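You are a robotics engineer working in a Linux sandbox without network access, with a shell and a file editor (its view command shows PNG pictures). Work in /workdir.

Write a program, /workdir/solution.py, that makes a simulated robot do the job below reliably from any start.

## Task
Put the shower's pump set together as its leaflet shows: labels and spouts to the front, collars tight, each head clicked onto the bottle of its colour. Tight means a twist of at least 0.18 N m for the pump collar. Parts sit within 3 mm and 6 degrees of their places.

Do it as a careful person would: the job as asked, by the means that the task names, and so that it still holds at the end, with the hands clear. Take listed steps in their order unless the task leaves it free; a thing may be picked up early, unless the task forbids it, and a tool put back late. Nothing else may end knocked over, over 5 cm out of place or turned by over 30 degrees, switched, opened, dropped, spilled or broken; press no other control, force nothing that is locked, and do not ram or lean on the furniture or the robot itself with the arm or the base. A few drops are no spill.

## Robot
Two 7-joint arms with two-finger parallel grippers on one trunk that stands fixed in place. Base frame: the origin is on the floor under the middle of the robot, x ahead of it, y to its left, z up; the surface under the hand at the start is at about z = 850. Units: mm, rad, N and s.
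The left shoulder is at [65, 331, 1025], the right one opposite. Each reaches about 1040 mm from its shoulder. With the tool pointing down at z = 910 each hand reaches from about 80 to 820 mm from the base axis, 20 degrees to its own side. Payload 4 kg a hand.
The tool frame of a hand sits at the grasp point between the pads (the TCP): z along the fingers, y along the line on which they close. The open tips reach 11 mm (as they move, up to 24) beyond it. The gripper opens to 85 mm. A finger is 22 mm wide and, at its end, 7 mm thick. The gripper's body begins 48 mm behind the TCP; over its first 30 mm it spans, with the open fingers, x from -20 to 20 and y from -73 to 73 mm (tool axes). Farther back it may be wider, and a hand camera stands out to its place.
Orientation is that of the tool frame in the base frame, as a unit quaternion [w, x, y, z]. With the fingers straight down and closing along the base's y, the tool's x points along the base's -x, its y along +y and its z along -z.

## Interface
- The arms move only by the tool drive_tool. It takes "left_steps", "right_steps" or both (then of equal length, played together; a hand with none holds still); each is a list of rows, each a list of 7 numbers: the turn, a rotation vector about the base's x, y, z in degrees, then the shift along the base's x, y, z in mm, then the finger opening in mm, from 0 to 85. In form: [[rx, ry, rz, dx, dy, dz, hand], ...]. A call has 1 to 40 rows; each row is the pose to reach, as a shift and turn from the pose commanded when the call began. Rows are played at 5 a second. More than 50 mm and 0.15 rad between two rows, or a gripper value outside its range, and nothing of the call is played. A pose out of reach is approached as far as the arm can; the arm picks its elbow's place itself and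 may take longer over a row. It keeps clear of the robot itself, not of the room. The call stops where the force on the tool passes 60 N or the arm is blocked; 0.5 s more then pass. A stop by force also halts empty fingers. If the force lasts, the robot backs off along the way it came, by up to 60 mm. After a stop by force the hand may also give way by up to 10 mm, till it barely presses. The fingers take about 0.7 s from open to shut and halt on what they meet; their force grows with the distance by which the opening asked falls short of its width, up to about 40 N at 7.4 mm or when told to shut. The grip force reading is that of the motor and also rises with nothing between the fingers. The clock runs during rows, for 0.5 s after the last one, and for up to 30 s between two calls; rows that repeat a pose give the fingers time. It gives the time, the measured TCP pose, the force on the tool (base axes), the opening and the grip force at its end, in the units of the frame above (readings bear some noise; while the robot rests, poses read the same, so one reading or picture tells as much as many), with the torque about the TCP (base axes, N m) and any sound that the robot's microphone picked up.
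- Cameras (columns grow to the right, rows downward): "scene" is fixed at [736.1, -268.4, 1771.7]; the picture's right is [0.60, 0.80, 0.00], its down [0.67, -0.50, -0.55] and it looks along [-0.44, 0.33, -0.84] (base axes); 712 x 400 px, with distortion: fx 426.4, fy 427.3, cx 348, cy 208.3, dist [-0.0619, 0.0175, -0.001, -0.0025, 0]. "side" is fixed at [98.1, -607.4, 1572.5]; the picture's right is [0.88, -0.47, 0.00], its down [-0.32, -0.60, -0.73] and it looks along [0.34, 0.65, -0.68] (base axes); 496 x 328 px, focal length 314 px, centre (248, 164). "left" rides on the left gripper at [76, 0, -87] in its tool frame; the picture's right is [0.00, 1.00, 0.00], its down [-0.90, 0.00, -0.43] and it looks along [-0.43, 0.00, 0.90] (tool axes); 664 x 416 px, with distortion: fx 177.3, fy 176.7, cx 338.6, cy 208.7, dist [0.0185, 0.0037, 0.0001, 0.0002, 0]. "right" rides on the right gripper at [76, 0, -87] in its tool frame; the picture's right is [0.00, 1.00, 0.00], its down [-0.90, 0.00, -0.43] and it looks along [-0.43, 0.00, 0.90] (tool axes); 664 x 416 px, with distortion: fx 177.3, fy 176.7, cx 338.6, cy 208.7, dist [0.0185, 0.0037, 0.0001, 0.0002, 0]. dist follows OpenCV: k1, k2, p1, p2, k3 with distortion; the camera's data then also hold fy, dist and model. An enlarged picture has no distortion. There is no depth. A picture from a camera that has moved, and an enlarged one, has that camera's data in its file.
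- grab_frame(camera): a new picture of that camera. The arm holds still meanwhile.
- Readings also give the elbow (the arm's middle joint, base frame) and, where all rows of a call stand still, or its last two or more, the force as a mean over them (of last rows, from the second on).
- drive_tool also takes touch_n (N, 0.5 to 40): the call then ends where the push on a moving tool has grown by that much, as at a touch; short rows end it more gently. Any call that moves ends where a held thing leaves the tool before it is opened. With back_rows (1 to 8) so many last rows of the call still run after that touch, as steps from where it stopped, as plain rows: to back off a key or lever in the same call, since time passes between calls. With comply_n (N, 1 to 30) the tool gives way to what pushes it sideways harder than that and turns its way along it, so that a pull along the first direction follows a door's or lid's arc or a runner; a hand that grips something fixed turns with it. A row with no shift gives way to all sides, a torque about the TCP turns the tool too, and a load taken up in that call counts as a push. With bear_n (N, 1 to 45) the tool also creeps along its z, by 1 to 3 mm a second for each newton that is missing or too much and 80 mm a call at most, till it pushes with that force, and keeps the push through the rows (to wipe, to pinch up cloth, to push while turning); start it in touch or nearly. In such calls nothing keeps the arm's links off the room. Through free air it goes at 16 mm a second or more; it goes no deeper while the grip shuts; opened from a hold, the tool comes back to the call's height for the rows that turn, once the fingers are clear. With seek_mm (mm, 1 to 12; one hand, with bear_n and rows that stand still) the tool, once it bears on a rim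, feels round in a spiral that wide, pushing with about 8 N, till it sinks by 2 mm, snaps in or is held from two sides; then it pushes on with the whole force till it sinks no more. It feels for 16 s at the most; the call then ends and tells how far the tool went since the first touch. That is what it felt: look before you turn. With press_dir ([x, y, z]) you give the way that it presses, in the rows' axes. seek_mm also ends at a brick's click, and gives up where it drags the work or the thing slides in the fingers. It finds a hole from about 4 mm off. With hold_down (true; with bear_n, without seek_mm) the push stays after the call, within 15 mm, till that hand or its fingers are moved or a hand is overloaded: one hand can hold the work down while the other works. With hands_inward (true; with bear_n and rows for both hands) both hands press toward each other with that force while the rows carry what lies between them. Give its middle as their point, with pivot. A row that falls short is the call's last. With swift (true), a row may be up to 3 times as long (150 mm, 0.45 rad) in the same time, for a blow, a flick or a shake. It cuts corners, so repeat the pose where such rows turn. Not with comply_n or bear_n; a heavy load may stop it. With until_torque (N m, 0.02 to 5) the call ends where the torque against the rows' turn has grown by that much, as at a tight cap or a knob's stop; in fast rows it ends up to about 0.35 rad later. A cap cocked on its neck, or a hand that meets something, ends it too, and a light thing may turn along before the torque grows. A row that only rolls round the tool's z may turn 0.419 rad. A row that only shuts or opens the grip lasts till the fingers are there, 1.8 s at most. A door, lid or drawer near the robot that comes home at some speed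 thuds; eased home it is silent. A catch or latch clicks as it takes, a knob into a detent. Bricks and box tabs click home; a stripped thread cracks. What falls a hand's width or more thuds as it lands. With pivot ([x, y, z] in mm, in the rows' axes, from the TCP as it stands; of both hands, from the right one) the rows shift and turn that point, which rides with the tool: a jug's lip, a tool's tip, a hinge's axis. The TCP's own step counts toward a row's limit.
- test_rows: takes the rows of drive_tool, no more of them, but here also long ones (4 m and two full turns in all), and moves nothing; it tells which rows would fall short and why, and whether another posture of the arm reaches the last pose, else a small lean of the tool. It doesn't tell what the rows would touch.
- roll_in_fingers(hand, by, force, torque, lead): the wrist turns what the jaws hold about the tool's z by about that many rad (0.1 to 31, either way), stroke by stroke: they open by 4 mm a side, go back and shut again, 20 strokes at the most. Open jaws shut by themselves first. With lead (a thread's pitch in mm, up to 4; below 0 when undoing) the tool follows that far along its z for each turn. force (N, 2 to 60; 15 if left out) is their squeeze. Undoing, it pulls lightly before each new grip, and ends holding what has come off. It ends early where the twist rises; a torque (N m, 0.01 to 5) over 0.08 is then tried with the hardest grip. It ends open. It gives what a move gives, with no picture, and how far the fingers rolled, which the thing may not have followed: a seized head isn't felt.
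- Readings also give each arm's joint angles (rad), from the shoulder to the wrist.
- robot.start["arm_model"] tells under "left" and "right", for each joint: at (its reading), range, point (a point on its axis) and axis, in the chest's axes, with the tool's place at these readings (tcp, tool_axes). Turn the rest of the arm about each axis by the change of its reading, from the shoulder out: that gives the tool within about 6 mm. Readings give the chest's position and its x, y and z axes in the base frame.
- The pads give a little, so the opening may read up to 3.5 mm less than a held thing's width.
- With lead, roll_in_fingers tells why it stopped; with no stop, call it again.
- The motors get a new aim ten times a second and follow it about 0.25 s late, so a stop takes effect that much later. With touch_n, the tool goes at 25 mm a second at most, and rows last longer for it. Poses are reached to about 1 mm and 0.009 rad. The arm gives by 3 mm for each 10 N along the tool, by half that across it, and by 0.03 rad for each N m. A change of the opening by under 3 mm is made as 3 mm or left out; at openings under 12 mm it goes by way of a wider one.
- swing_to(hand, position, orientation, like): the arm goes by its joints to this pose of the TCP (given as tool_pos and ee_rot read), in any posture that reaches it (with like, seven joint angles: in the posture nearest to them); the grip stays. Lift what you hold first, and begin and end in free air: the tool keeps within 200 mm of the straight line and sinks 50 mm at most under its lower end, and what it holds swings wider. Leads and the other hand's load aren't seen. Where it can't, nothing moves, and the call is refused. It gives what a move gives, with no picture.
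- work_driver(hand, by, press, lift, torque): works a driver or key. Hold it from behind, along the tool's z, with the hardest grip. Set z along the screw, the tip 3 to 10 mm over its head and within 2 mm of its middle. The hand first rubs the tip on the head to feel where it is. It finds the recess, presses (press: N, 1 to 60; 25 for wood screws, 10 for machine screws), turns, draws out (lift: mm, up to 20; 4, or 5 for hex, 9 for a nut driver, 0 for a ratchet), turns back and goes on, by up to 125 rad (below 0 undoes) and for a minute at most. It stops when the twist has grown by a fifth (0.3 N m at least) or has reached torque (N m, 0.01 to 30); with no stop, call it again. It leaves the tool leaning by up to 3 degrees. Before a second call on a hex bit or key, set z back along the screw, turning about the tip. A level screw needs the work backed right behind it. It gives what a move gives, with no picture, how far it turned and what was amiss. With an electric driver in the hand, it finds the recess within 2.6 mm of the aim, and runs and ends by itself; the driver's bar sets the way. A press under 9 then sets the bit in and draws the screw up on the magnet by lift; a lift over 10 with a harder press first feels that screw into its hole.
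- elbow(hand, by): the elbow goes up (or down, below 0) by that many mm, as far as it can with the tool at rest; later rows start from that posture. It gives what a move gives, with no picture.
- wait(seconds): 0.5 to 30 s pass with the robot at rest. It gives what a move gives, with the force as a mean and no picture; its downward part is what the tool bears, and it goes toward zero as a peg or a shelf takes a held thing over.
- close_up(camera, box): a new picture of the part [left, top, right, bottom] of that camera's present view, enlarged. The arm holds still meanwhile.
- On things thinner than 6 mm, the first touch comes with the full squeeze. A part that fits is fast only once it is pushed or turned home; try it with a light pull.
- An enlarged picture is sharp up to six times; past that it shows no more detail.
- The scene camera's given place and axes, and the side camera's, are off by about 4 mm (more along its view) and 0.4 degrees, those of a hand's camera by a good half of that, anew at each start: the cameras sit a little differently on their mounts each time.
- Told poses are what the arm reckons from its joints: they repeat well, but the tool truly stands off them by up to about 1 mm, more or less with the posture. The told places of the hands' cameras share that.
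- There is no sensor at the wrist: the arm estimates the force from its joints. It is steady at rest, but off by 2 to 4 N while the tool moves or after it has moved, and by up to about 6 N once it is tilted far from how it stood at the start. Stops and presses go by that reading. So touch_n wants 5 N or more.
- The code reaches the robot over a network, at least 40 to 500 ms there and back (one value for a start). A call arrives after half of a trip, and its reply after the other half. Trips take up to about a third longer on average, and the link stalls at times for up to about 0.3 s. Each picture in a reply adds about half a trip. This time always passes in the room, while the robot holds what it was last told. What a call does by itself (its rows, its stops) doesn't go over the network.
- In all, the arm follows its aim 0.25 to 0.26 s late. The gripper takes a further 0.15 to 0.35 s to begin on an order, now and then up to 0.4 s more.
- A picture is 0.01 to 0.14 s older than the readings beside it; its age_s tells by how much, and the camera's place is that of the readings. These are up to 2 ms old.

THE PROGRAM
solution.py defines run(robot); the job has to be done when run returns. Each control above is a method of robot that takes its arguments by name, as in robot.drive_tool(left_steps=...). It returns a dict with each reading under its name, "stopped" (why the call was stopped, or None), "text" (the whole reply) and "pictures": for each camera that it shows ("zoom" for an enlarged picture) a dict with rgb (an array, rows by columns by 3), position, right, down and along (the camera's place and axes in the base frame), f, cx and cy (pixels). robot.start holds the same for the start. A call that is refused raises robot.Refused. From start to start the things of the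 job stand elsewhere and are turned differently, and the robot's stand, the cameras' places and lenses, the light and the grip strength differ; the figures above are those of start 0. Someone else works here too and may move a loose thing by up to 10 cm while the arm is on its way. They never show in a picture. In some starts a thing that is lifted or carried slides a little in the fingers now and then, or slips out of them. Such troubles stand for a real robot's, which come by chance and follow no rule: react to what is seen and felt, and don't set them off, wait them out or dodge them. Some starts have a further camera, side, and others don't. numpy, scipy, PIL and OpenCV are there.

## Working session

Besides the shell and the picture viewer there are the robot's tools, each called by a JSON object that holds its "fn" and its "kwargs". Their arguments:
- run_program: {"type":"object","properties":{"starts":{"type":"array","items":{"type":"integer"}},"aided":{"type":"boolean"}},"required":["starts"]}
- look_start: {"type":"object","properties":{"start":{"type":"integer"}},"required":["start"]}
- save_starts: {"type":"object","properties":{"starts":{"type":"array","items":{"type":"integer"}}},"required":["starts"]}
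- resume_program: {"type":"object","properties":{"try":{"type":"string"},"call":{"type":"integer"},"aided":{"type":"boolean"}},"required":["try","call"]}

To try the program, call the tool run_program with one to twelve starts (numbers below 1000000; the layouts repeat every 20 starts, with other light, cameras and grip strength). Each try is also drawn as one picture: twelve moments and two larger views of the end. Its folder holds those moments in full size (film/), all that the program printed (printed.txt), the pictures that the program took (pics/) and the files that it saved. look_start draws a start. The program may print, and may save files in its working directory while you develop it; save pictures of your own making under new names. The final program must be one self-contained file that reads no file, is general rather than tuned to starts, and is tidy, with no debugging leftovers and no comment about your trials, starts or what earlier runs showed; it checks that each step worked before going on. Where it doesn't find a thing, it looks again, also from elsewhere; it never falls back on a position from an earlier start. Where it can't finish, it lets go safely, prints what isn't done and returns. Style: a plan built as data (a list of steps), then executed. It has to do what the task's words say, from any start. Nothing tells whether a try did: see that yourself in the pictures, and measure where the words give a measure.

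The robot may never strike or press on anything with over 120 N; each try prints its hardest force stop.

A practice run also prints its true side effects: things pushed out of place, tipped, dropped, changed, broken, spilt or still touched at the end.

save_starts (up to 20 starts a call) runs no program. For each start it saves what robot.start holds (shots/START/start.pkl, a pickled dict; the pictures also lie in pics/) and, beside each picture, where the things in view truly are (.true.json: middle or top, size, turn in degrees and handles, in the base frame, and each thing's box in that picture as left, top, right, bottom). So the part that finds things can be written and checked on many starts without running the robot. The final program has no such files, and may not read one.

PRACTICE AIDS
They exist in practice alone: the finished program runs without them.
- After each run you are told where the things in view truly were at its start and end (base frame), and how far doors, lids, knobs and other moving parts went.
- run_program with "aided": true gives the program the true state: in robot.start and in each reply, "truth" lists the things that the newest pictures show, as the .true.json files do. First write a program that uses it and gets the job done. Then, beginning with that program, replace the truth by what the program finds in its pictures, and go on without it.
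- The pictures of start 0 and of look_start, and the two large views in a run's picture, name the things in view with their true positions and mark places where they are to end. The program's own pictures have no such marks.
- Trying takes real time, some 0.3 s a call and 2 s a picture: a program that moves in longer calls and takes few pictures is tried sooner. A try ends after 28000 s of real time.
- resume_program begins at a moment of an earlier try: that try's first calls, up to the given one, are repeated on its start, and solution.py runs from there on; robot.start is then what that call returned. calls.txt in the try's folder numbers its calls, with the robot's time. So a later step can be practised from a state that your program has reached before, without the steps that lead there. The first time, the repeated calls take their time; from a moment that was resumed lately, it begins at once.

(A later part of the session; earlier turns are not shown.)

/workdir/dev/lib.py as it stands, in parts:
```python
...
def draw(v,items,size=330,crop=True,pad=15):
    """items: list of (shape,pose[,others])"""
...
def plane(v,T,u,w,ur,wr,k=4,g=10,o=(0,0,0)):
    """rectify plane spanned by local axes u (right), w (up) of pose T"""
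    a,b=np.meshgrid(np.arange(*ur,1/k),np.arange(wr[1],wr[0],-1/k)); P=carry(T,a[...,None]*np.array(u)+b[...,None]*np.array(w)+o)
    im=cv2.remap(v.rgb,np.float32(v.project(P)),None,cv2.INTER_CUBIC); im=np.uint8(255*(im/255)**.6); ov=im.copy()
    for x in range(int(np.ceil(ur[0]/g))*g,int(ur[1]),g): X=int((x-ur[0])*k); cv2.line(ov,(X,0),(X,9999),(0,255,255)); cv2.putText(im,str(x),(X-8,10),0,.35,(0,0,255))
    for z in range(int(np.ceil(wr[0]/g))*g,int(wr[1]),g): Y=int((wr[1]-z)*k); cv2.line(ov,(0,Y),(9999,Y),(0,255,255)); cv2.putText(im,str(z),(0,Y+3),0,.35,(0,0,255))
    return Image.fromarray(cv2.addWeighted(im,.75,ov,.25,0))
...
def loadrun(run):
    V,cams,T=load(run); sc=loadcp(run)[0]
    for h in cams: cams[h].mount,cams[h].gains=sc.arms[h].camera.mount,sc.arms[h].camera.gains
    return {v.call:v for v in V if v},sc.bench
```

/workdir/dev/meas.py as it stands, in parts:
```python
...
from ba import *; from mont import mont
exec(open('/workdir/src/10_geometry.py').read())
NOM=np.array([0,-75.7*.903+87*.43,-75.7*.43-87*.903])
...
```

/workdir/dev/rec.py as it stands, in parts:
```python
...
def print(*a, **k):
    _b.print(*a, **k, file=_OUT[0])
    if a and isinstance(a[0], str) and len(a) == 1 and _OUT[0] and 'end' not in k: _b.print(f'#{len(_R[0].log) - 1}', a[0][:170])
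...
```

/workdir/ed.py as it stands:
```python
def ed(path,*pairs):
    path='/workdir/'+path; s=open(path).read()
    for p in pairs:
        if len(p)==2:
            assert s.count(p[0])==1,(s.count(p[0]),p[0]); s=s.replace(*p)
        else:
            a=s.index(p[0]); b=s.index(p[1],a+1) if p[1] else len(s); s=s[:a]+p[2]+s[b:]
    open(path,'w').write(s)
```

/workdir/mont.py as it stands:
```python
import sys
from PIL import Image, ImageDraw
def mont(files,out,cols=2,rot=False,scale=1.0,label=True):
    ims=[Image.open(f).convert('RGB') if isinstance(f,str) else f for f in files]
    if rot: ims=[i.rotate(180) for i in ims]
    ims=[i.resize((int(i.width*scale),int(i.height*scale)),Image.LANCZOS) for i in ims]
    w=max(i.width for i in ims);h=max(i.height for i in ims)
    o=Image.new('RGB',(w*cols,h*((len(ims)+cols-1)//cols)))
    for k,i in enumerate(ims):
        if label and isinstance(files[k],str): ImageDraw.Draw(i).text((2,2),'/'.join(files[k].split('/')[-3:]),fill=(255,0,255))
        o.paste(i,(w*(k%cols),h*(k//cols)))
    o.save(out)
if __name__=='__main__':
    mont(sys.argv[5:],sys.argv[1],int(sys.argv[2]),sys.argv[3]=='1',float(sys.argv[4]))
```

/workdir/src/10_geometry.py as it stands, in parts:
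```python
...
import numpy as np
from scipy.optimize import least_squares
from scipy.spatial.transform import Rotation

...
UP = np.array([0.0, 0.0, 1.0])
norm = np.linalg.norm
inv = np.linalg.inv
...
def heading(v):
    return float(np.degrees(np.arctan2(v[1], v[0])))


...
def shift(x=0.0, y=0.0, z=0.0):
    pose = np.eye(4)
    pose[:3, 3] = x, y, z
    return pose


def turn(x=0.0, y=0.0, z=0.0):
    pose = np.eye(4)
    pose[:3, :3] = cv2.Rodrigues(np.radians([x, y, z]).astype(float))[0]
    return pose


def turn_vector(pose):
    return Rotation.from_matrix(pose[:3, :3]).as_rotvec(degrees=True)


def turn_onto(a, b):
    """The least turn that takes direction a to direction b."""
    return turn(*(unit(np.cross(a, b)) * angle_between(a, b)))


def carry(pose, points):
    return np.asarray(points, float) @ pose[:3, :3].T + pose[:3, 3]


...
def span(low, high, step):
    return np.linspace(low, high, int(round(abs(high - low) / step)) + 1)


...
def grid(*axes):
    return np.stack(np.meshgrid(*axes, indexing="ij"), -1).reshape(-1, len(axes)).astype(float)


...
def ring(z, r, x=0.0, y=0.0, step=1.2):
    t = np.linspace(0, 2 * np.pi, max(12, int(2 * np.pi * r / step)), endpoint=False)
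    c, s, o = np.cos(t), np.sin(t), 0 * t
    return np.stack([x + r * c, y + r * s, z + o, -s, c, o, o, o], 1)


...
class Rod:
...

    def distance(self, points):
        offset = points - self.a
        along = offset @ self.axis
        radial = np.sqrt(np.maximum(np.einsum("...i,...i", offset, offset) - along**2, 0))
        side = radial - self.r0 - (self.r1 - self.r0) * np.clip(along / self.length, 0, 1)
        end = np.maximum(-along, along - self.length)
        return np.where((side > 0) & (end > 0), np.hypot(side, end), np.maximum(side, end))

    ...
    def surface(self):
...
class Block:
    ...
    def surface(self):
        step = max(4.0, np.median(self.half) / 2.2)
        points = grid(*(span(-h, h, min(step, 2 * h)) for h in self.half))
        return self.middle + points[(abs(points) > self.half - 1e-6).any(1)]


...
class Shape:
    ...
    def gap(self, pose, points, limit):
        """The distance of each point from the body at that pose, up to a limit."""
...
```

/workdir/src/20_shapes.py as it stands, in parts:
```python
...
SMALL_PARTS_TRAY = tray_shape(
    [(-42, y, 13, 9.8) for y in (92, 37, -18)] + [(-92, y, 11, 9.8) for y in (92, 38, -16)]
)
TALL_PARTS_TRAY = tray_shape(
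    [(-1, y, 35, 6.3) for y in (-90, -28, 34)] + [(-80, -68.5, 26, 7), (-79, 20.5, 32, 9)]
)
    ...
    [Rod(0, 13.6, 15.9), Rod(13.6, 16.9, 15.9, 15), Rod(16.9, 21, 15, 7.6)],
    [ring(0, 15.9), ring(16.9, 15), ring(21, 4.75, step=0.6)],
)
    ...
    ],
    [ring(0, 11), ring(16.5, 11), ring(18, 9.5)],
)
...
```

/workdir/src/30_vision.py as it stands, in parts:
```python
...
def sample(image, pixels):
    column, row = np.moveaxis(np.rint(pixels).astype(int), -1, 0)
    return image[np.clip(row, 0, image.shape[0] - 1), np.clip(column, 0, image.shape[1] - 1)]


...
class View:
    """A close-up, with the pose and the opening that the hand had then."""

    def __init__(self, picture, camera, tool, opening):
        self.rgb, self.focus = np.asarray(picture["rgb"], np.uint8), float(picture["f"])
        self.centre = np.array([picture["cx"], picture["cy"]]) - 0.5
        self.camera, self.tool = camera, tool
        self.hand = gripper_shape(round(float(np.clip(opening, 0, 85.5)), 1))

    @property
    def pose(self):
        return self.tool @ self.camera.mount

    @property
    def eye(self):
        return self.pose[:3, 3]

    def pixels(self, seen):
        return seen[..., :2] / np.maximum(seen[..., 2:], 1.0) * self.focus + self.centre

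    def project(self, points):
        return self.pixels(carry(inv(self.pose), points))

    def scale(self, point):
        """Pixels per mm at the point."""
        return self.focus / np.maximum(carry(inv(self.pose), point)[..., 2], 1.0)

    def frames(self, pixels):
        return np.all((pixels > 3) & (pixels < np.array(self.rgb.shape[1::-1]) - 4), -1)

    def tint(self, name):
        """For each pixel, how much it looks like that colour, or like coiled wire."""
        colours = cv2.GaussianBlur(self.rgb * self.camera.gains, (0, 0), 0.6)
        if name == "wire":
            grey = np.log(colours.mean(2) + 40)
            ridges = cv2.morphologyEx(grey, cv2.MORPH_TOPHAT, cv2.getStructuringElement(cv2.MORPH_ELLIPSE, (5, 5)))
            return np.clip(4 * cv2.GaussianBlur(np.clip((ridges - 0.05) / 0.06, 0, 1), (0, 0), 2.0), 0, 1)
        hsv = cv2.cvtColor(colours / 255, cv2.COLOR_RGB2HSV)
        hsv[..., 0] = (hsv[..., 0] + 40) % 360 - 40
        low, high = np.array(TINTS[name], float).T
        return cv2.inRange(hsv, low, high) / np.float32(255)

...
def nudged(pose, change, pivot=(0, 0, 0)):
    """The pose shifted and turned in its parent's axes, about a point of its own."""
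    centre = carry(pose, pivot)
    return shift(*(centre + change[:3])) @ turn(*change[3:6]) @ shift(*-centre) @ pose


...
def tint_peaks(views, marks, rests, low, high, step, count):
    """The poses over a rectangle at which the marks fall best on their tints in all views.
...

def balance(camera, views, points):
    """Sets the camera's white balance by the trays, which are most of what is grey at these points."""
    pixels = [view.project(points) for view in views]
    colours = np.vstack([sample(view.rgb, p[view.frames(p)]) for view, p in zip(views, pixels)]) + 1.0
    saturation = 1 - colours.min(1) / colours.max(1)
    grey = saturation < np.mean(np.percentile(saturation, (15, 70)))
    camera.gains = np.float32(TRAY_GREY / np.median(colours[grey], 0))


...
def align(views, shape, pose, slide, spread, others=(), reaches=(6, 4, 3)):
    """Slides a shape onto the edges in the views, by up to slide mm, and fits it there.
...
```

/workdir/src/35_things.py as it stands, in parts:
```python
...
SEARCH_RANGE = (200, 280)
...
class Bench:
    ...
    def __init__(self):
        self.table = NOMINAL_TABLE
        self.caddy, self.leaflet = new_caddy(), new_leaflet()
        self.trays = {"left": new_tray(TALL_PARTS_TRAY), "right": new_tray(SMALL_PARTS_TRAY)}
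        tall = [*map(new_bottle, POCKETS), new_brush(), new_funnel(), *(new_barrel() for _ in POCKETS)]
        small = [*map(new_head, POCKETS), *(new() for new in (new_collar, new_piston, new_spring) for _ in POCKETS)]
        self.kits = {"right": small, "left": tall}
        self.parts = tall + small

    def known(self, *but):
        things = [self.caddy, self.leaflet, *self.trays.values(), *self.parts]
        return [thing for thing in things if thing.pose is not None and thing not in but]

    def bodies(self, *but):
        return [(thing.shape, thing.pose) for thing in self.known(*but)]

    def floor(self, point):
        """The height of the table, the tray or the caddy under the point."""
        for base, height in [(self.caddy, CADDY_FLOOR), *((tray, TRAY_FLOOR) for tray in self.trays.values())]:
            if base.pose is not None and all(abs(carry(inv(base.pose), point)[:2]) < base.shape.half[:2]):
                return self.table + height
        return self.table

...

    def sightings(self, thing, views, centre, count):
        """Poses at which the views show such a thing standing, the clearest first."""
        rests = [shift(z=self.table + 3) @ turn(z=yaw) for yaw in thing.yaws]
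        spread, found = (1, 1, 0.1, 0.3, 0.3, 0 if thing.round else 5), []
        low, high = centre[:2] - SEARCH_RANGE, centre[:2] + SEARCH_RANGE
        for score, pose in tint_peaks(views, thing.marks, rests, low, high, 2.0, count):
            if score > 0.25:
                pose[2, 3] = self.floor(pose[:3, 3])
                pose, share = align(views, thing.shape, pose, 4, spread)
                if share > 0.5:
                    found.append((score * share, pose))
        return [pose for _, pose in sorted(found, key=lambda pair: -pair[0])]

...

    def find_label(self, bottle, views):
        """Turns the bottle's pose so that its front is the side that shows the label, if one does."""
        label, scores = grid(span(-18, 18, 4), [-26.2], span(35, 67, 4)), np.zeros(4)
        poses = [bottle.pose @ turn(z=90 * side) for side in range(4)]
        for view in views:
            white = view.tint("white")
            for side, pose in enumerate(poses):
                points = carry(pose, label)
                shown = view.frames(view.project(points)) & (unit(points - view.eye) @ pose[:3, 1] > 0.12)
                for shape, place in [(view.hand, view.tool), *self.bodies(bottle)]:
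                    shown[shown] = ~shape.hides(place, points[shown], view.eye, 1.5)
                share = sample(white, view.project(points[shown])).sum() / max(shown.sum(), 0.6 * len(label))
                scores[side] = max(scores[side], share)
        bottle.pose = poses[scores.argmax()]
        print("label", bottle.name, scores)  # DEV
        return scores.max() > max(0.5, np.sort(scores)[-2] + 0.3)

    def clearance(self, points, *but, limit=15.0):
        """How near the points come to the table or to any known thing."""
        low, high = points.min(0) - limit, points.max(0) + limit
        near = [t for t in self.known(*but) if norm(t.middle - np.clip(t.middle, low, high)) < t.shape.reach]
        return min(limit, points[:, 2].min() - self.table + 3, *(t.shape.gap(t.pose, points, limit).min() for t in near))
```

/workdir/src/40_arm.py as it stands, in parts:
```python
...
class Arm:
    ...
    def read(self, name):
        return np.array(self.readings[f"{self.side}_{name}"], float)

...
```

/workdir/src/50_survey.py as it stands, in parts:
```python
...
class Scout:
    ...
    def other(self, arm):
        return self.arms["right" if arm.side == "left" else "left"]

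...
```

{"fn": "resume_program", "kwargs": {"try": "020_start3", "call": 57, "aided": true}}

```text
start 3: the program ran to its end; ended at 228 s after 93 calls; force stops 0; side effects: none; picture: runs/023_start3/film.png
truly, at the start (base frame, mm): shower caddy base middle [447.0, 134.0, 872.0], turned -18.0 degrees; pump barrel middle [450.0, 299.0, 910.0], turned -90.0 degrees; pump spring middle [319.0, -79.0, 861.0], turned 146.0 degrees; pump piston middle [374.0, -208.0, 877.0], turned -23.0 degrees; empty shampoo bottle middle [532.0, 390.0, 912.0], turned -90.0 degrees; pump barrel middle [450.0, 361.0, 910.0], turned -90.0 degrees; pump spring middle [585.0, -182.0, 861.0], turned 23.0 degrees; pump piston middle [401.0, -70.0, 872.0], turned -150.0 degrees; empty conditioner bottle middle [532.0, 476.0, 912.0], turned -90.0 degrees; pump barrel middle [451.0, 425.0, 910.0], turned -90.0 degrees; pump spring middle [389.0, -291.0, 866.0], turned 51.0 degrees; pump piston middle [469.0, -311.0, 877.0], turned 33.0 degrees; empty body wash bottle middle [532.0, 304.0, 912.0], turned -90.0 degrees; refill funnel middle [320.0, 370.0, 878.0], turned -114.0 degrees; bottle brush middle [372.0, 410.0, 908.0], turned -90.0 degrees; pump collar middle [464.0, -120.0, 865.0], turned -90.0 degrees
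truly, at the end (base frame, mm): shower caddy base middle [447.0, 134.0, 872.0], turned -18.0 degrees; pump barrel middle [450.0, 299.0, 910.0], turned -90.0 degrees; pump spring middle [319.0, -79.0, 861.0], turned 146.0 degrees; pump piston middle [374.0, -208.0, 877.0], turned -23.0 degrees; empty shampoo bottle middle [532.0, 390.0, 912.0], turned -90.0 degrees; pump barrel middle [448.0, 363.0, 910.0], turned -90.0 degrees; pump spring middle [585.0, -182.0, 861.0], turned 23.0 degrees; pump piston middle [401.0, -70.0, 872.0], turned -150.0 degrees; empty conditioner bottle middle [532.0, 476.0, 912.0], turned -90.0 degrees; pump barrel middle [451.0, 425.0, 910.0], turned -90.0 degrees; pump spring middle [388.0, -291.0, 866.0], turned 3.0 degrees; pump piston middle [477.0, -285.0, 860.0], turned -21.0 degrees; empty body wash bottle middle [532.0, 304.0, 912.0], turned -89.0 degrees; refill funnel middle [320.0, 370.0, 878.0], turned -114.0 degrees; bottle brush middle [371.0, 410.0, 908.0], turned -96.0 degrees; pump collar middle [465.0, -121.0, 865.0], turned -90.0 degrees
```

```bash
cd /workdir; grep "heard\|stopped\|PICK" runs/023_start3/out.txt | cut -c1-200; rm -f v/*.png; cd dev; python - <<'E'
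from lib import *
V,b=loadrun('/workdir/runs/023_start3'); ks=sorted(V); print(ks)
mont([Image.fromarray(V[k].rgb) for k in (ks[6],ks[7],ks[-4],ks[-3])],'/workdir/v/a.png',2)
E
```

```text
PICK collar [ 464.13 -120.26  855.25] lean [-0.02 -0.05] yaw 0.0 moved [-0.16  0.28 -0.01] 0.95
   # 11 drive r  t 103.4 [464.5, -120.5, 1021.7] F [0.0, -0.4, 0.0] Tz -0.08 op 43.1 0.1 j7 -0.424 heard: thud
PICK green head [ 530.21 -195.27  855.27] lean [-0.   -0.01] yaw -101.1 moved [ 0.01  0.35 -0.01] 0.96
   # 21 drive r  t 120.6 [530.1, -194.9, 1022.0] F [-0.6, -1.6, 1.3] Tz 0.1 op 31.9 0.1 j7 -0.38 heard: thud
PICK piston [ 469.02 -311.63  855.28] lean [-0.02 -0.02] yaw 0.0 moved [ 0.22 -0.26  0.  ] 0.94
   # 31 drive r  t 137.6 [469.2, -311.6, 1047.8] F [0.2, -1.0, -0.1] Tz 0.04 op 20.1 0.0 j7 0.023 heard: thud
PICK spring [ 389.39 -291.11  855.24] lean [ 0.   -0.03] yaw 0.0 moved [ 0.37 -0.06 -0.  ] 0.79
   # 41 drive r  t 154.5 [389.5, -291.3, 1030.5] F [-0.5, -1.0, -0.4] Tz -0.1 op 24.8 0.1 j7 -0.091 heard: thud
PICK barrel [450.22 362.28 855.22] lean [1.16 0.44] yaw 0.0 moved [0.56 1.   0.01] 0.77
   # 65 drive l  t 184.1 [451.1, 360.1, 1118.7] F [0.4, -0.9, -0.2] Tz -0.04 op 36.0 0.0 j7 -0.052 heard: thud
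PICK brush [371.71 410.14 855.23] lean [-0.02  0.44] yaw -0.0 moved [ 0.62  0.17 -0.01] 0.61
PICK blue bottle [531.79 303.6  855.15] lean [-0.05  0.06] yaw -89.5 moved [ 0.02 -0.18 -0.02] 0.79
   # 83 drive l  t 216.9 [531.8, 303.7, 1120.1] F [-1.1, -0.5, -0.1] Tz -0.07 op 36.9 0.1 j7 1.253 heard: thud
[6, 16, 26, 36, 45, 46, 49, 50, 53, 54, 60, 69, 78, 86, 87, 89, 90, 92, 93]
```

View /workdir/v/a.png

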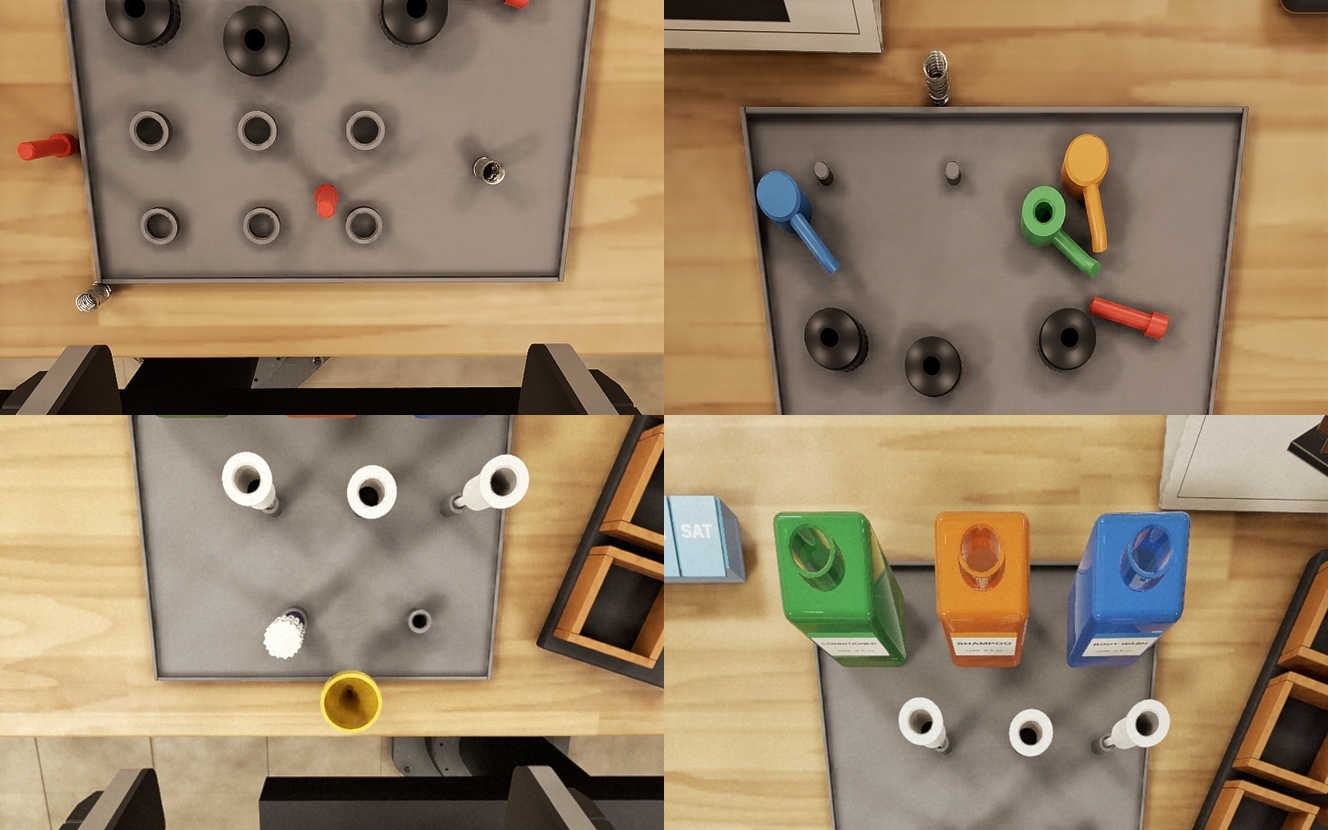

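```bash
cd /workdir; rm -f v/*.png; cd dev; python - <<'E'
from lib import *
V,b=loadrun('/workdir/runs/020_start3')
ims=[Image.fromarray(V[k].rgb).crop((222,120,442,340)) for k in (149,170,191,224,225,282)]
V2,b2=loadrun('/workdir/runs/023_start3'); t=b2.trays['right'].pose
mont(ims,'/workdir/v/a.png',6)
mont([plane(V2[k],t,(0,-1,0),(1,0,0),(-110,80),(55,100),3,10,(0,0,z)) for z in (5,15) for k in (46,54)],'/workdir/v/b.png',2)
mont(['/workdir/v/a.png','/workdir/v/b.png'],'/workdir/v/c.png',1,label=False)
E
```

```text
(no output)
```

View /workdir/v/c.png

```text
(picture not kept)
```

```bash
cd /workdir; python - <<'E'
from ed import ed
ed('src/10_geometry.py',
("from scipy.optimize import least_squares\n","from scipy.ndimage import gaussian_filter\nfrom scipy.optimize import minimize\nfrom scipy.spatial import ConvexHull\n"),
('''    def distance(self, points):
        return np.min(''','''    @functools.cached_property
    def corners(self):
        """For each solid, the points that span it."""
        return [points[ConvexHull(points).vertices] for points in (solid.surface() for solid in self.solids)]

    def distance(self, points):
        return np.min('''))
ed('src/20_shapes.py',
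("    [(-42, y, 13, 9.8) for y in (92, 37, -18)] + [(-92, y, 11, 9.8) for y in (92, 38, -16)]\n",
"    [(-42, y, 13, 9.8) for y in (92, 37, -18)]\n    + [(-92, y, 11, 9.8) for y in (92, 38, -16)]\n    + [(95, y, 11, 3.6) for y in (89, 21, -47)]\n"),
("[ring(0, 15.9), ring(16.9, 15),","[ring(0, 15.9), ring(0, 13), ring(16.9, 15),"),
("[ring(0, 11), ring(16.5, 11),","[ring(0, 11), ring(0, 4.7, step=0.6), ring(16.5, 11),"))
ed('src/30_vision.py',
("    def tint(self, name):",'''    def silhouette(self, shape, pose):
        mask = np.zeros(self.rgb.shape[:2], np.uint8)
        seen = inv(self.pose) @ pose
        for corners in shape.corners:
            points = carry(seen, corners)
            if points[:, 2].min() > 5:
                cv2.fillConvexPoly(mask, cv2.convexHull(np.int32(8 * self.pixels(points))), 1, shift=3)
        return mask

    def tint(self, name):'''),
("def balance(camera",'''def hot_spots(views, evidence, cells, blur, count):
    """The cells of a block at which the evidence of all views is the strongest."""
    total, seen = 0.0, 1.5
    for view, weights in zip(views, evidence):
        pixels = view.project(cells)
        shown = view.frames(pixels)
        total, seen = total + shown * sample(weights, pixels), seen + shown
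    votes = gaussian_filter(np.maximum(total / seen, 0) ** 2, blur)
    for _ in range(count):
        spot = cells[np.unravel_index(votes.argmax(), votes.shape)]
        if votes.max() > 0.02:
            yield spot
        votes[norm(cells - spot, axis=-1) < 20 * blur] = 0


def fill_silhouettes(views, evidence, shape, spot):
    """The pose near a spot whose silhouettes take in the most evidence, and the same upside down."""
    shown = [(view, weights) for view, weights in zip(views, evidence) if view.frames(view.project(spot))]

    def lack(pose):
        masks = [(view, weights, view.silhouette(shape, pose)) for view, weights in shown]
        return -sum(cv2.mean(w, mask)[0] * cv2.countNonZero(mask) / view.scale(spot) ** 2 for view, w, mask in masks)

    def improve(pose, trials, size=1.0):
        steps = size * np.diag([shape.reach / 3] * 3 + [20] * 3)
        options = {"initial_simplex": np.vstack([np.zeros(6), steps]), "maxfev": trials}
        best = minimize(lambda x: lack(nudged(pose, x, shape.middle)), steps[0], method="Nelder-Mead", options=options)
        return nudged(pose, best.x, shape.middle)

    attitudes = [turn(x=x) for x in (0, 90, 180)] + [turn(y=y) for y in (-90, 90)]
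    poses = [shift(*spot) @ turn(z=z) @ each @ shift(*-shape.middle) for z in range(0, 360, 20) for each in attitudes]
    for kept, trials, size in ((12, 50, 1.0), (3, 100, 0.5), (1, 150, 0.3)):
        poses = [improve(pose, trials, size) for pose in sorted(poses, key=lack)[:kept]]
    return poses[0], improve(poses[0] @ nudged(np.eye(4), (0, 0, 0, 0, 180, 0), shape.middle), 150, 0.3)


def balance(camera'''))
ed('src/35_things.py',
('''    @property
    def round(self):''','''    @property
    def tints(self):
        return {tint for tint, weight, _ in self.marks if weight > 0}

    @property
    def round(self):'''),
("        self.parts = tall + small\n","        self.parts = tall + small\n        self.misses = []\n"),
("    def sightings(self","    def find_label",'''    def standing(self, thing, views, centre, count):
        """Pairs of a support and a pose at which the views show such a thing standing, the clearest first."""
        rests = [shift(z=self.table + 3) @ turn(z=yaw) for yaw in thing.yaws]
        spread, found = (1, 1, 0.1, 0.3, 0.3, 0 if thing.round else 5), []
        low, high = centre[:2] - SEARCH_RANGE, centre[:2] + SEARCH_RANGE
        for score, pose in tint_peaks(views, thing.marks, rests, low, high, 2.0, count):
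            if score > 0.25:
                pose[2, 3] = self.floor(pose[:3, 3])
                pose, share = align(views, thing.shape, pose, 4, spread)
                found.append((score * share, share, pose))
        return [sighting[1:] for sighting in sorted(found, key=lambda sighting: -sighting[0])]

    def evidence(self, thing, view, centre):
        """For each pixel, whether it speaks for the thing (1), against it (-1) or shows something else (0)."""
        tinted = np.max([view.tint(tint) for tint in thing.tints], 0)
        size = int(4 * np.median(thing.shape.half) * view.scale(centre))
        weights = (2 * tinted - 1) * (cv2.morphologyEx(tinted, cv2.MORPH_OPEN, np.ones((size, size))) < 0.5)
        parts = [(part.shape, part.pose) for part in self.known(thing) if part in self.parts]
        for shape, pose in parts:
            covered = view.silhouette(shape, pose) > 0
            weights[covered] = weights[covered].clip(0) * (tinted[covered].sum() < 0.15 * covered.sum())
        return weights * (1 - view.silhouette(view.hand, view.tool))

    def fallen(self, thing, views, centre):
        """Pairs of a support and a pose at which the views show such a thing, whichever way up and on whatever."""
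        evidence = [self.evidence(thing, view, centre) for view in views]
        axes = [span(c - r, c + r, 4) for c, r in zip((*centre[:2], self.table + 76), (*SEARCH_RANGE, 72))]
        cells, others = grid(*axes).reshape(*map(len, axes), 3), self.bodies(thing)
        for spot in hot_spots(views, evidence, cells, max(1.0, np.median(thing.shape.half) / 8), 4):
            for pose in fill_silhouettes(views, evidence, thing.shape, spot):
                pose, share = align(views, thing.shape, pose, 2, (2, 2, 2, 4, 4, 4), others, (8, 6, 4, 3))
                skin = carry(pose, thing.shape.skin)
                height = skin[:, 2].min() - self.floor(skin[skin[:, 2].argmin()])
                print("fallen?", thing.name, spot, fmt(pose), round(share, 2), round(height, 1), self.clearance(skin, thing))  # DEV
                if abs(height) < 2.5:
                    yield share, shift(z=-height) @ pose
                elif abs(self.clearance(skin, thing)) < 5:
                    yield share, pose

    def is_free(self, thing, pose):
        middle = carry(pose, [thing.shape.middle])
        return all(other.shape.gap(other.pose, middle, 5)[0] > 3 for other in self.known(thing) if other in self.parts)

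    def find_parts(self, things, views, centre):
        """Looks for things that are alike and stand upright."""
        missing = list(things)
        for share, pose in self.standing(things[0], views, centre, len(things) + 3):
            if missing and share > 0.5 and self.is_free(missing[0], pose):
                missing.pop(0).pose = pose

    def find_stray(self, thing, views, centre):
        """Looks for a thing that may lie any way; a place where it was missed before counts for less."""
        most = 0.5
        for share, pose in [*self.standing(thing, views, centre, 6), *self.fallen(thing, views, centre)]:
            share -= 0.12 * sum(norm(carry(pose, thing.shape.middle) - place) < 5 for place in self.misses)
            if share > most and self.is_free(thing, pose):
                thing.pose, most = pose, share + 0.02

'''))
E
cat >> dev/lib.py <<'E'
def fmt(p): return f"{p[:3,3]} lean {turn_vector(turn_onto(UP,p[:3,2]))[:2]} yaw {heading(p[:,0]):.1f}"
E
cat > dev/f1.py <<'E'
from lib import *
V,b=loadrun('/workdir/runs/023_start3'); b.misses=[]; b.leaflet.pose=None
R=[V[k] for k in (45,46,49,50,53,54)]; L=[V[k] for k in (86,87,89,90,92,93)]
P=lambda n,x=None:[p for p in b.parts if p.name==n and (x is None or abs(p.pose[0,3]-x)<5)][0]
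ims=[]
for part,views,side in ((P('green head'),R,'right'),(P('piston',469),R,'right'),(P('spring',389),R,'right'),(P('collar',464),R,'right'),(P('orange head'),R,'right'),(P('barrel'),L,'left'),(P('orange bottle'),L,'left'),(P('funnel'),L,'left')):
    t=time.time(); part.pose=None; b.find_stray(part,views,b.trays[side].middle); print('=>',part.name,part.pose is not None and fmt(part.pose),round(time.time()-t,1))
    if part.pose is not None and len(ims)<6: ims+=[draw(v,[(part.shape,part.pose)],220) for v in views if v.frames(v.project(part.middle))][:3]
mont(ims,'/workdir/v/a.png',6)
E
rm -f v/*.png; cd dev; python f1.py
```

```text
Traceback (most recent call last):
  File "/workdir/dev/f1.py", line 6, in <module>
    for part,views,side in ((P('green head'),R,'right'),(P('piston',469),R,'right'),(P('spring',389),R,'right'),(P('collar',464),R,'right'),(P('orange head'),R,'right'),(P('barrel'),L,'left'),(P('orange bottle'),L,'left'),(P('funnel'),L,'left')):
                                                         ~^^^^^^^^^^^^^^
  File "/workdir/dev/f1.py", line 4, in <lambda>
    P=lambda n,x=None:[p for p in b.parts if p.name==n and (x is None or abs(p.pose[0,3]-x)<5)][0]
                                                                             ~~~~~~^^^^^
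TypeError: 'NoneType' object is not subscriptable
```

```bash
cd /workdir/dev; python - <<'E'
s=open('f1.py').read()
s=s.replace("[p for p in b.parts if p.name==n and (x is None or abs(p.pose[0,3]-x)<5)][0]","min([p for p in b.parts if p.name==n],key=lambda p:p.pose is not None)")
open('f1.py','w').write(s)
E
python f1.py
```

```text
fallen? green head [ 522.39 -234.45  862.24] [ 516.28 -235.33  867.97] lean [12.89 88.76] yaw 81.7 0.34 -26.1 -18.08681966254187
fallen? green head [ 522.39 -234.45  862.24] [ 534.29 -237.58  866.91] lean [-12.57 -89.49] yaw -98.0 0.38 -27.3 -19.280484394001064
fallen? green head [ 506.39 -258.45  858.24] [ 524.1  -236.09  872.17] lean [  43.33 -173.74] yaw 140.5 0.86 -1.2 -1.223299221177058
fallen? green head [ 506.39 -258.45  858.24] [ 524.27 -235.64  856.19] lean [ 1.84 -0.41] yaw -44.6 0.64 0.6 0.59123211481824
fallen? green head [ 522.39 -234.45  890.24] [ 514.75 -235.85  861.66] lean [ 6.02 82.03] yaw -94.7 0.29 -4.3 -2.4699923562628783
fallen? green head [ 522.39 -234.45  890.24] [ 534.33 -237.12  860.45] lean [ -4.24 -87.35] yaw 87.3 0.36 -5.8 -2.4742227438719055
fallen? green head [ 534.39 -174.45  998.24] [ 543.57 -176.42  986.95] lean [ 55.31 -30.11] yaw -27.9 0.2 102.0 15.0
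fallen? green head [ 534.39 -174.45  998.24] [ 536.92 -189.33  994.41] lean [-102.36   58.31] yaw 149.5 0.28 99.7 15.0
=> green head [ 524.1  -236.09  873.4 ] lean [  43.33 -173.74] yaw 140.5 5.6
fallen? piston [ 474.39 -298.45  862.24] [ 470.7  -306.82  861.6 ] lean [-89.57  27.59] yaw -39.7 0.72 -0.5 -0.4877584927312455
fallen? piston [ 474.39 -298.45  862.24] [ 484.72 -265.32  858.97] lean [ 78.89 -29.47] yaw 109.8 0.57 -2.2 -2.191064198740605
fallen? piston [ 478.39 -278.45  858.24] [ 470.71 -306.82  861.6 ] lean [-89.65  27.57] yaw 178.9 0.72 -0.5 -0.4808805293067735
fallen? piston [ 478.39 -278.45  858.24] [ 484.68 -265.32  858.84] lean [ 78.74 -29.17] yaw -1.8 0.57 -2.2 -2.187366611181119
fallen? piston [ 510.39 -310.45  998.24] [ 503.91 -296.79  963.16] lean [19.41  9.25] yaw 10.9 0.39 106.0 15.0
fallen? piston [ 510.39 -310.45  998.24] [ 509.64 -309.53  997.84] lean [-149.28  -16.46] yaw -167.9 0.31 102.8 15.0
fallen? piston [ 478.39 -282.45  878.24] [ 484.72 -265.35  858.91] lean [ 78.94 -29.36] yaw -15.9 0.57 -2.2 -2.2032867469163193
fallen? piston [ 478.39 -282.45  878.24] [ 470.72 -306.8   861.62] lean [-89.67  27.56] yaw 165.7 0.72 -0.6 -0.5553735716789561
=> piston [ 470.7  -306.82  862.08] lean [-89.57  27.59] yaw -39.7 4.4
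fallen? spring [ 386.39 -290.45  870.24] [ 388.07 -290.76  855.29] lean [ 2.07 -0.02] yaw 26.6 0.63 0.3 0.3374793113528085
fallen? spring [ 386.39 -290.45  870.24] [ 387.09 -291.47  876.54] lean [170.42  50.48] yaw -151.7 0.59 -0.1 -0.11258862361455613
fallen? spring [ 366.39 -170.45  862.24] [ 356.63 -167.22  855.04] lean [24.96 25.13] yaw 5.2 0.41 -3.1 -2.7476496022532015
fallen? spring [ 366.39 -170.45  862.24] [ 364.99 -175.7   873.01] lean [-101.25 -107.9 ] yaw -170.5 0.39 -3.2 -2.4943375133238987
fallen? spring [ 362.39 -122.45  858.24] [ 366.4  -108.97  858.09] lean [ 71.97 -64.84] yaw -160.2 0.34 -5.5 -2.4614938040315337
fallen? spring [ 362.39 -122.45  858.24] [ 357.33 -128.65  858.4 ] lean [-77.8   36.87] yaw 13.5 0.27 -2.6 -2.9796616010572317
fallen? spring [ 366.39 -226.45  862.24] [ 355.18 -234.93  854.22] lean [-23.05  31.9 ] yaw 31.8 0.4 -4.3 -2.460141237030188
fallen? spring [ 366.39 -226.45  862.24] [ 366.48 -226.9   870.8 ] lean [  78.33 -113.73] yaw -147.5 0.38 -4.1 -2.759116204268589
=> spring [ 388.07 -290.76  854.95] lean [ 2.07 -0.02] yaw 26.6 5.6
fallen? collar [ 462.39 -122.45  854.24] [ 465.07 -120.66  869.9 ] lean [170.54 -35.39] yaw -89.8 0.62 -7.0 -2.4953031367142557
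fallen? collar [ 462.39 -122.45  854.24] [ 465.15 -121.34  855.12] lean [ 0.02 -0.49] yaw 80.2 0.9 -0.3 -0.25608623057053137
fallen? collar [ 250.39 -334.45  866.24] [ 261.51 -334.83  864.4 ] lean [  26.37 -103.04] yaw -67.4 0.15 -4.9 -1.9170539752354898
fallen? collar [ 250.39 -334.45  866.24] [ 242.85 -340.33  857.85] lean [-20.04  69.22] yaw 117.7 0.13 -7.5 -4.48827263703572
fallen? collar [ 322.39 -374.45  938.24] [ 416.34 -345.13 1030.19] lean [ 96.48 -82.36] yaw -103.8 0.15 157.8 15.0
fallen? collar [ 322.39 -374.45  938.24] [ 405.43 -354.99 1018.06] lean [-42.48  38.36] yaw 78.7 0.14 154.4 15.0
fallen? collar [ 378.39 -354.45  998.24] [ 410.99 -353.79 1024.19] lean [ -53.57 -124.8 ] yaw 44.4 0.17 151.4 15.0
fallen? collar [ 378.39 -354.45  998.24] [ 398.79 -350.58 1010.5 ] lean [19.17 43.02] yaw -136.6 0.17 148.6 15.0
=> collar [ 465.08 -121.39  855.21] lean [ 0.02 -0.08] yaw -0.0 4.1
fallen? orange head [ 546.39 -258.45  854.24] [ 544.13 -266.05  865.94] lean [-100.33   20.94] yaw 169.9 0.41 -29.3 -21.292729101636837
fallen? orange head [ 546.39 -258.45  854.24] [ 547.23 -249.51  861.5 ] lean [ 84.33 -10.78] yaw -6.9 0.38 -31.4 -23.387157579554582
fallen? orange head [ 542.39 -254.45  882.24] [ 544.93 -265.79  862.89] lean [-89.61  10.96] yaw 172.9 0.42 -28.2 -20.170633485410804
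fallen? orange head [ 542.39 -254.45  882.24] [ 546.47 -249.15  862.1 ] lean [86.85 -3.44] yaw -3.7 0.4 -28.3 -20.267170893110688
fallen? orange head [ 550.39 -186.45  998.24] [ 542.94 -209.29  969.07] lean [-115.12   -9.17] yaw 176.5 0.19 75.7 15.0
fallen? orange head [ 550.39 -186.45  998.24] [ 545.06 -191.91  961.35] lean [64.13 -9.94] yaw -15.6 0.17 76.2 15.0
fallen? orange head [ 550.39 -282.45  978.24] [ 551.56 -247.19  839.78] lean [ 48.65 -55.45] yaw -54.9 0.0 -47.9 -39.905415926503
fallen? orange head [ 550.39 -282.45  978.24] [ 540.12 -258.27  841.81] lean [-82.44  66.94] yaw 134.5 0.0 -51.4 -43.41362956557464
=> orange head [ 546.5  -257.26  855.14] lean [0.01 0.06] yaw -74.5 4.7
fallen? barrel [443.62 555.23 854.24] [440.76 619.89 909.74] lean [129.56  -0.56] yaw -145.1 0.18 -19.9 -16.91689866462957
fallen? barrel [443.62 555.23 854.24] [448.34 532.98 835.63] lean [-39.27  -2.73] yaw 41.8 0.12 -16.2 -13.204687771462773
fallen? barrel [371.62 543.23 854.24] [369.71 523.28 821.8 ] lean [-40.85   8.62] yaw 124.1 0.13 -30.2 -27.154090787119344
fallen? barrel [371.62 543.23 854.24] [373.42 604.11 921.05] lean [141.23 -12.51] yaw -63.3 0.2 -23.2 -20.169260933617124
fallen? barrel [447.62 535.23 878.24] [437.16 625.33 896.82] lean [121.71   5.09] yaw -49.6 0.25 -21.7 -18.682440857064194
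fallen? barrel [447.62 535.23 878.24] [453.   522.77 844.84] lean [-56.29 -11.03] yaw 139.7 0.15 -7.6 -4.58096128951513
fallen? barrel [435.62 523.23 998.24] [ 425.17  452.33 1007.67] lean [-103.95    5.6 ] yaw 13.1 0.2 119.0 15.0
fallen? barrel [435.62 523.23 998.24] [422.95 565.33 993.2 ] lean [83.92 11.53] yaw -164.3 0.12 140.4 15.0
=> barrel [449.13 361.91 855.22] lean [-0.53 -1.5 ] yaw 0.0 8.0
fallen? orange bottle [531.62 391.23 906.24] [531.49 390.47 851.8 ] lean [0.58 0.12] yaw -0.0 0.79 -3.8 -1.8755453538645952
fallen? orange bottle [531.62 391.23 906.24] [531.79 389.9  952.45] lean [-144.99 -106.24] yaw -179.9 0.89 -16.7 -8.744694482932005
fallen? orange bottle [531.62 379.23 970.24] [531.55 390.32 852.49] lean [0.29 0.12] yaw 90.1 0.84 -2.9 -2.4310924782557777
fallen? orange bottle [531.62 379.23 970.24] [531.76 389.78 952.38] lean [-162.19  -77.27] yaw -89.9 0.88 -16.8 -8.836722878899309
=> orange bottle [531.4  389.87 855.15] lean [-0.21  0.36] yaw -0.1 8.1
fallen? funnel [311.62 371.23 894.24] [334.9  369.   939.19] lean [  -5.95 -156.13] yaw -4.0 0.51 24.2 15.0
fallen? funnel [311.62 371.23 894.24] [286.57 365.09 850.86] lean [-4.72 33.46] yaw -121.6 0.62 -1.7 1.258752921377436
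fallen? funnel [339.62 363.23 938.24] [340.67 371.69 933.4 ] lean [  11.04 -146.3 ] yaw 82.0 0.52 19.9 15.0
fallen? funnel [339.62 363.23 938.24] [285.02 380.9  856.56] lean [13.7  38.27] yaw -66.2 0.63 3.5 6.4888011418487395
fallen? funnel [279.62 359.23 854.24] [283.71 367.85 851.28] lean [-1.97 36.25] yaw 89.2 0.63 -1.6 1.447281523111542
fallen? funnel [279.62 359.23 854.24] [330.78 375.05 935.69] lean [  43.03 -151.42] yaw -118.6 0.49 20.7 15.0
=> funnel [319.44 369.79 850.21] lean [-0.08  0.11] yaw -0.0 4.5
```

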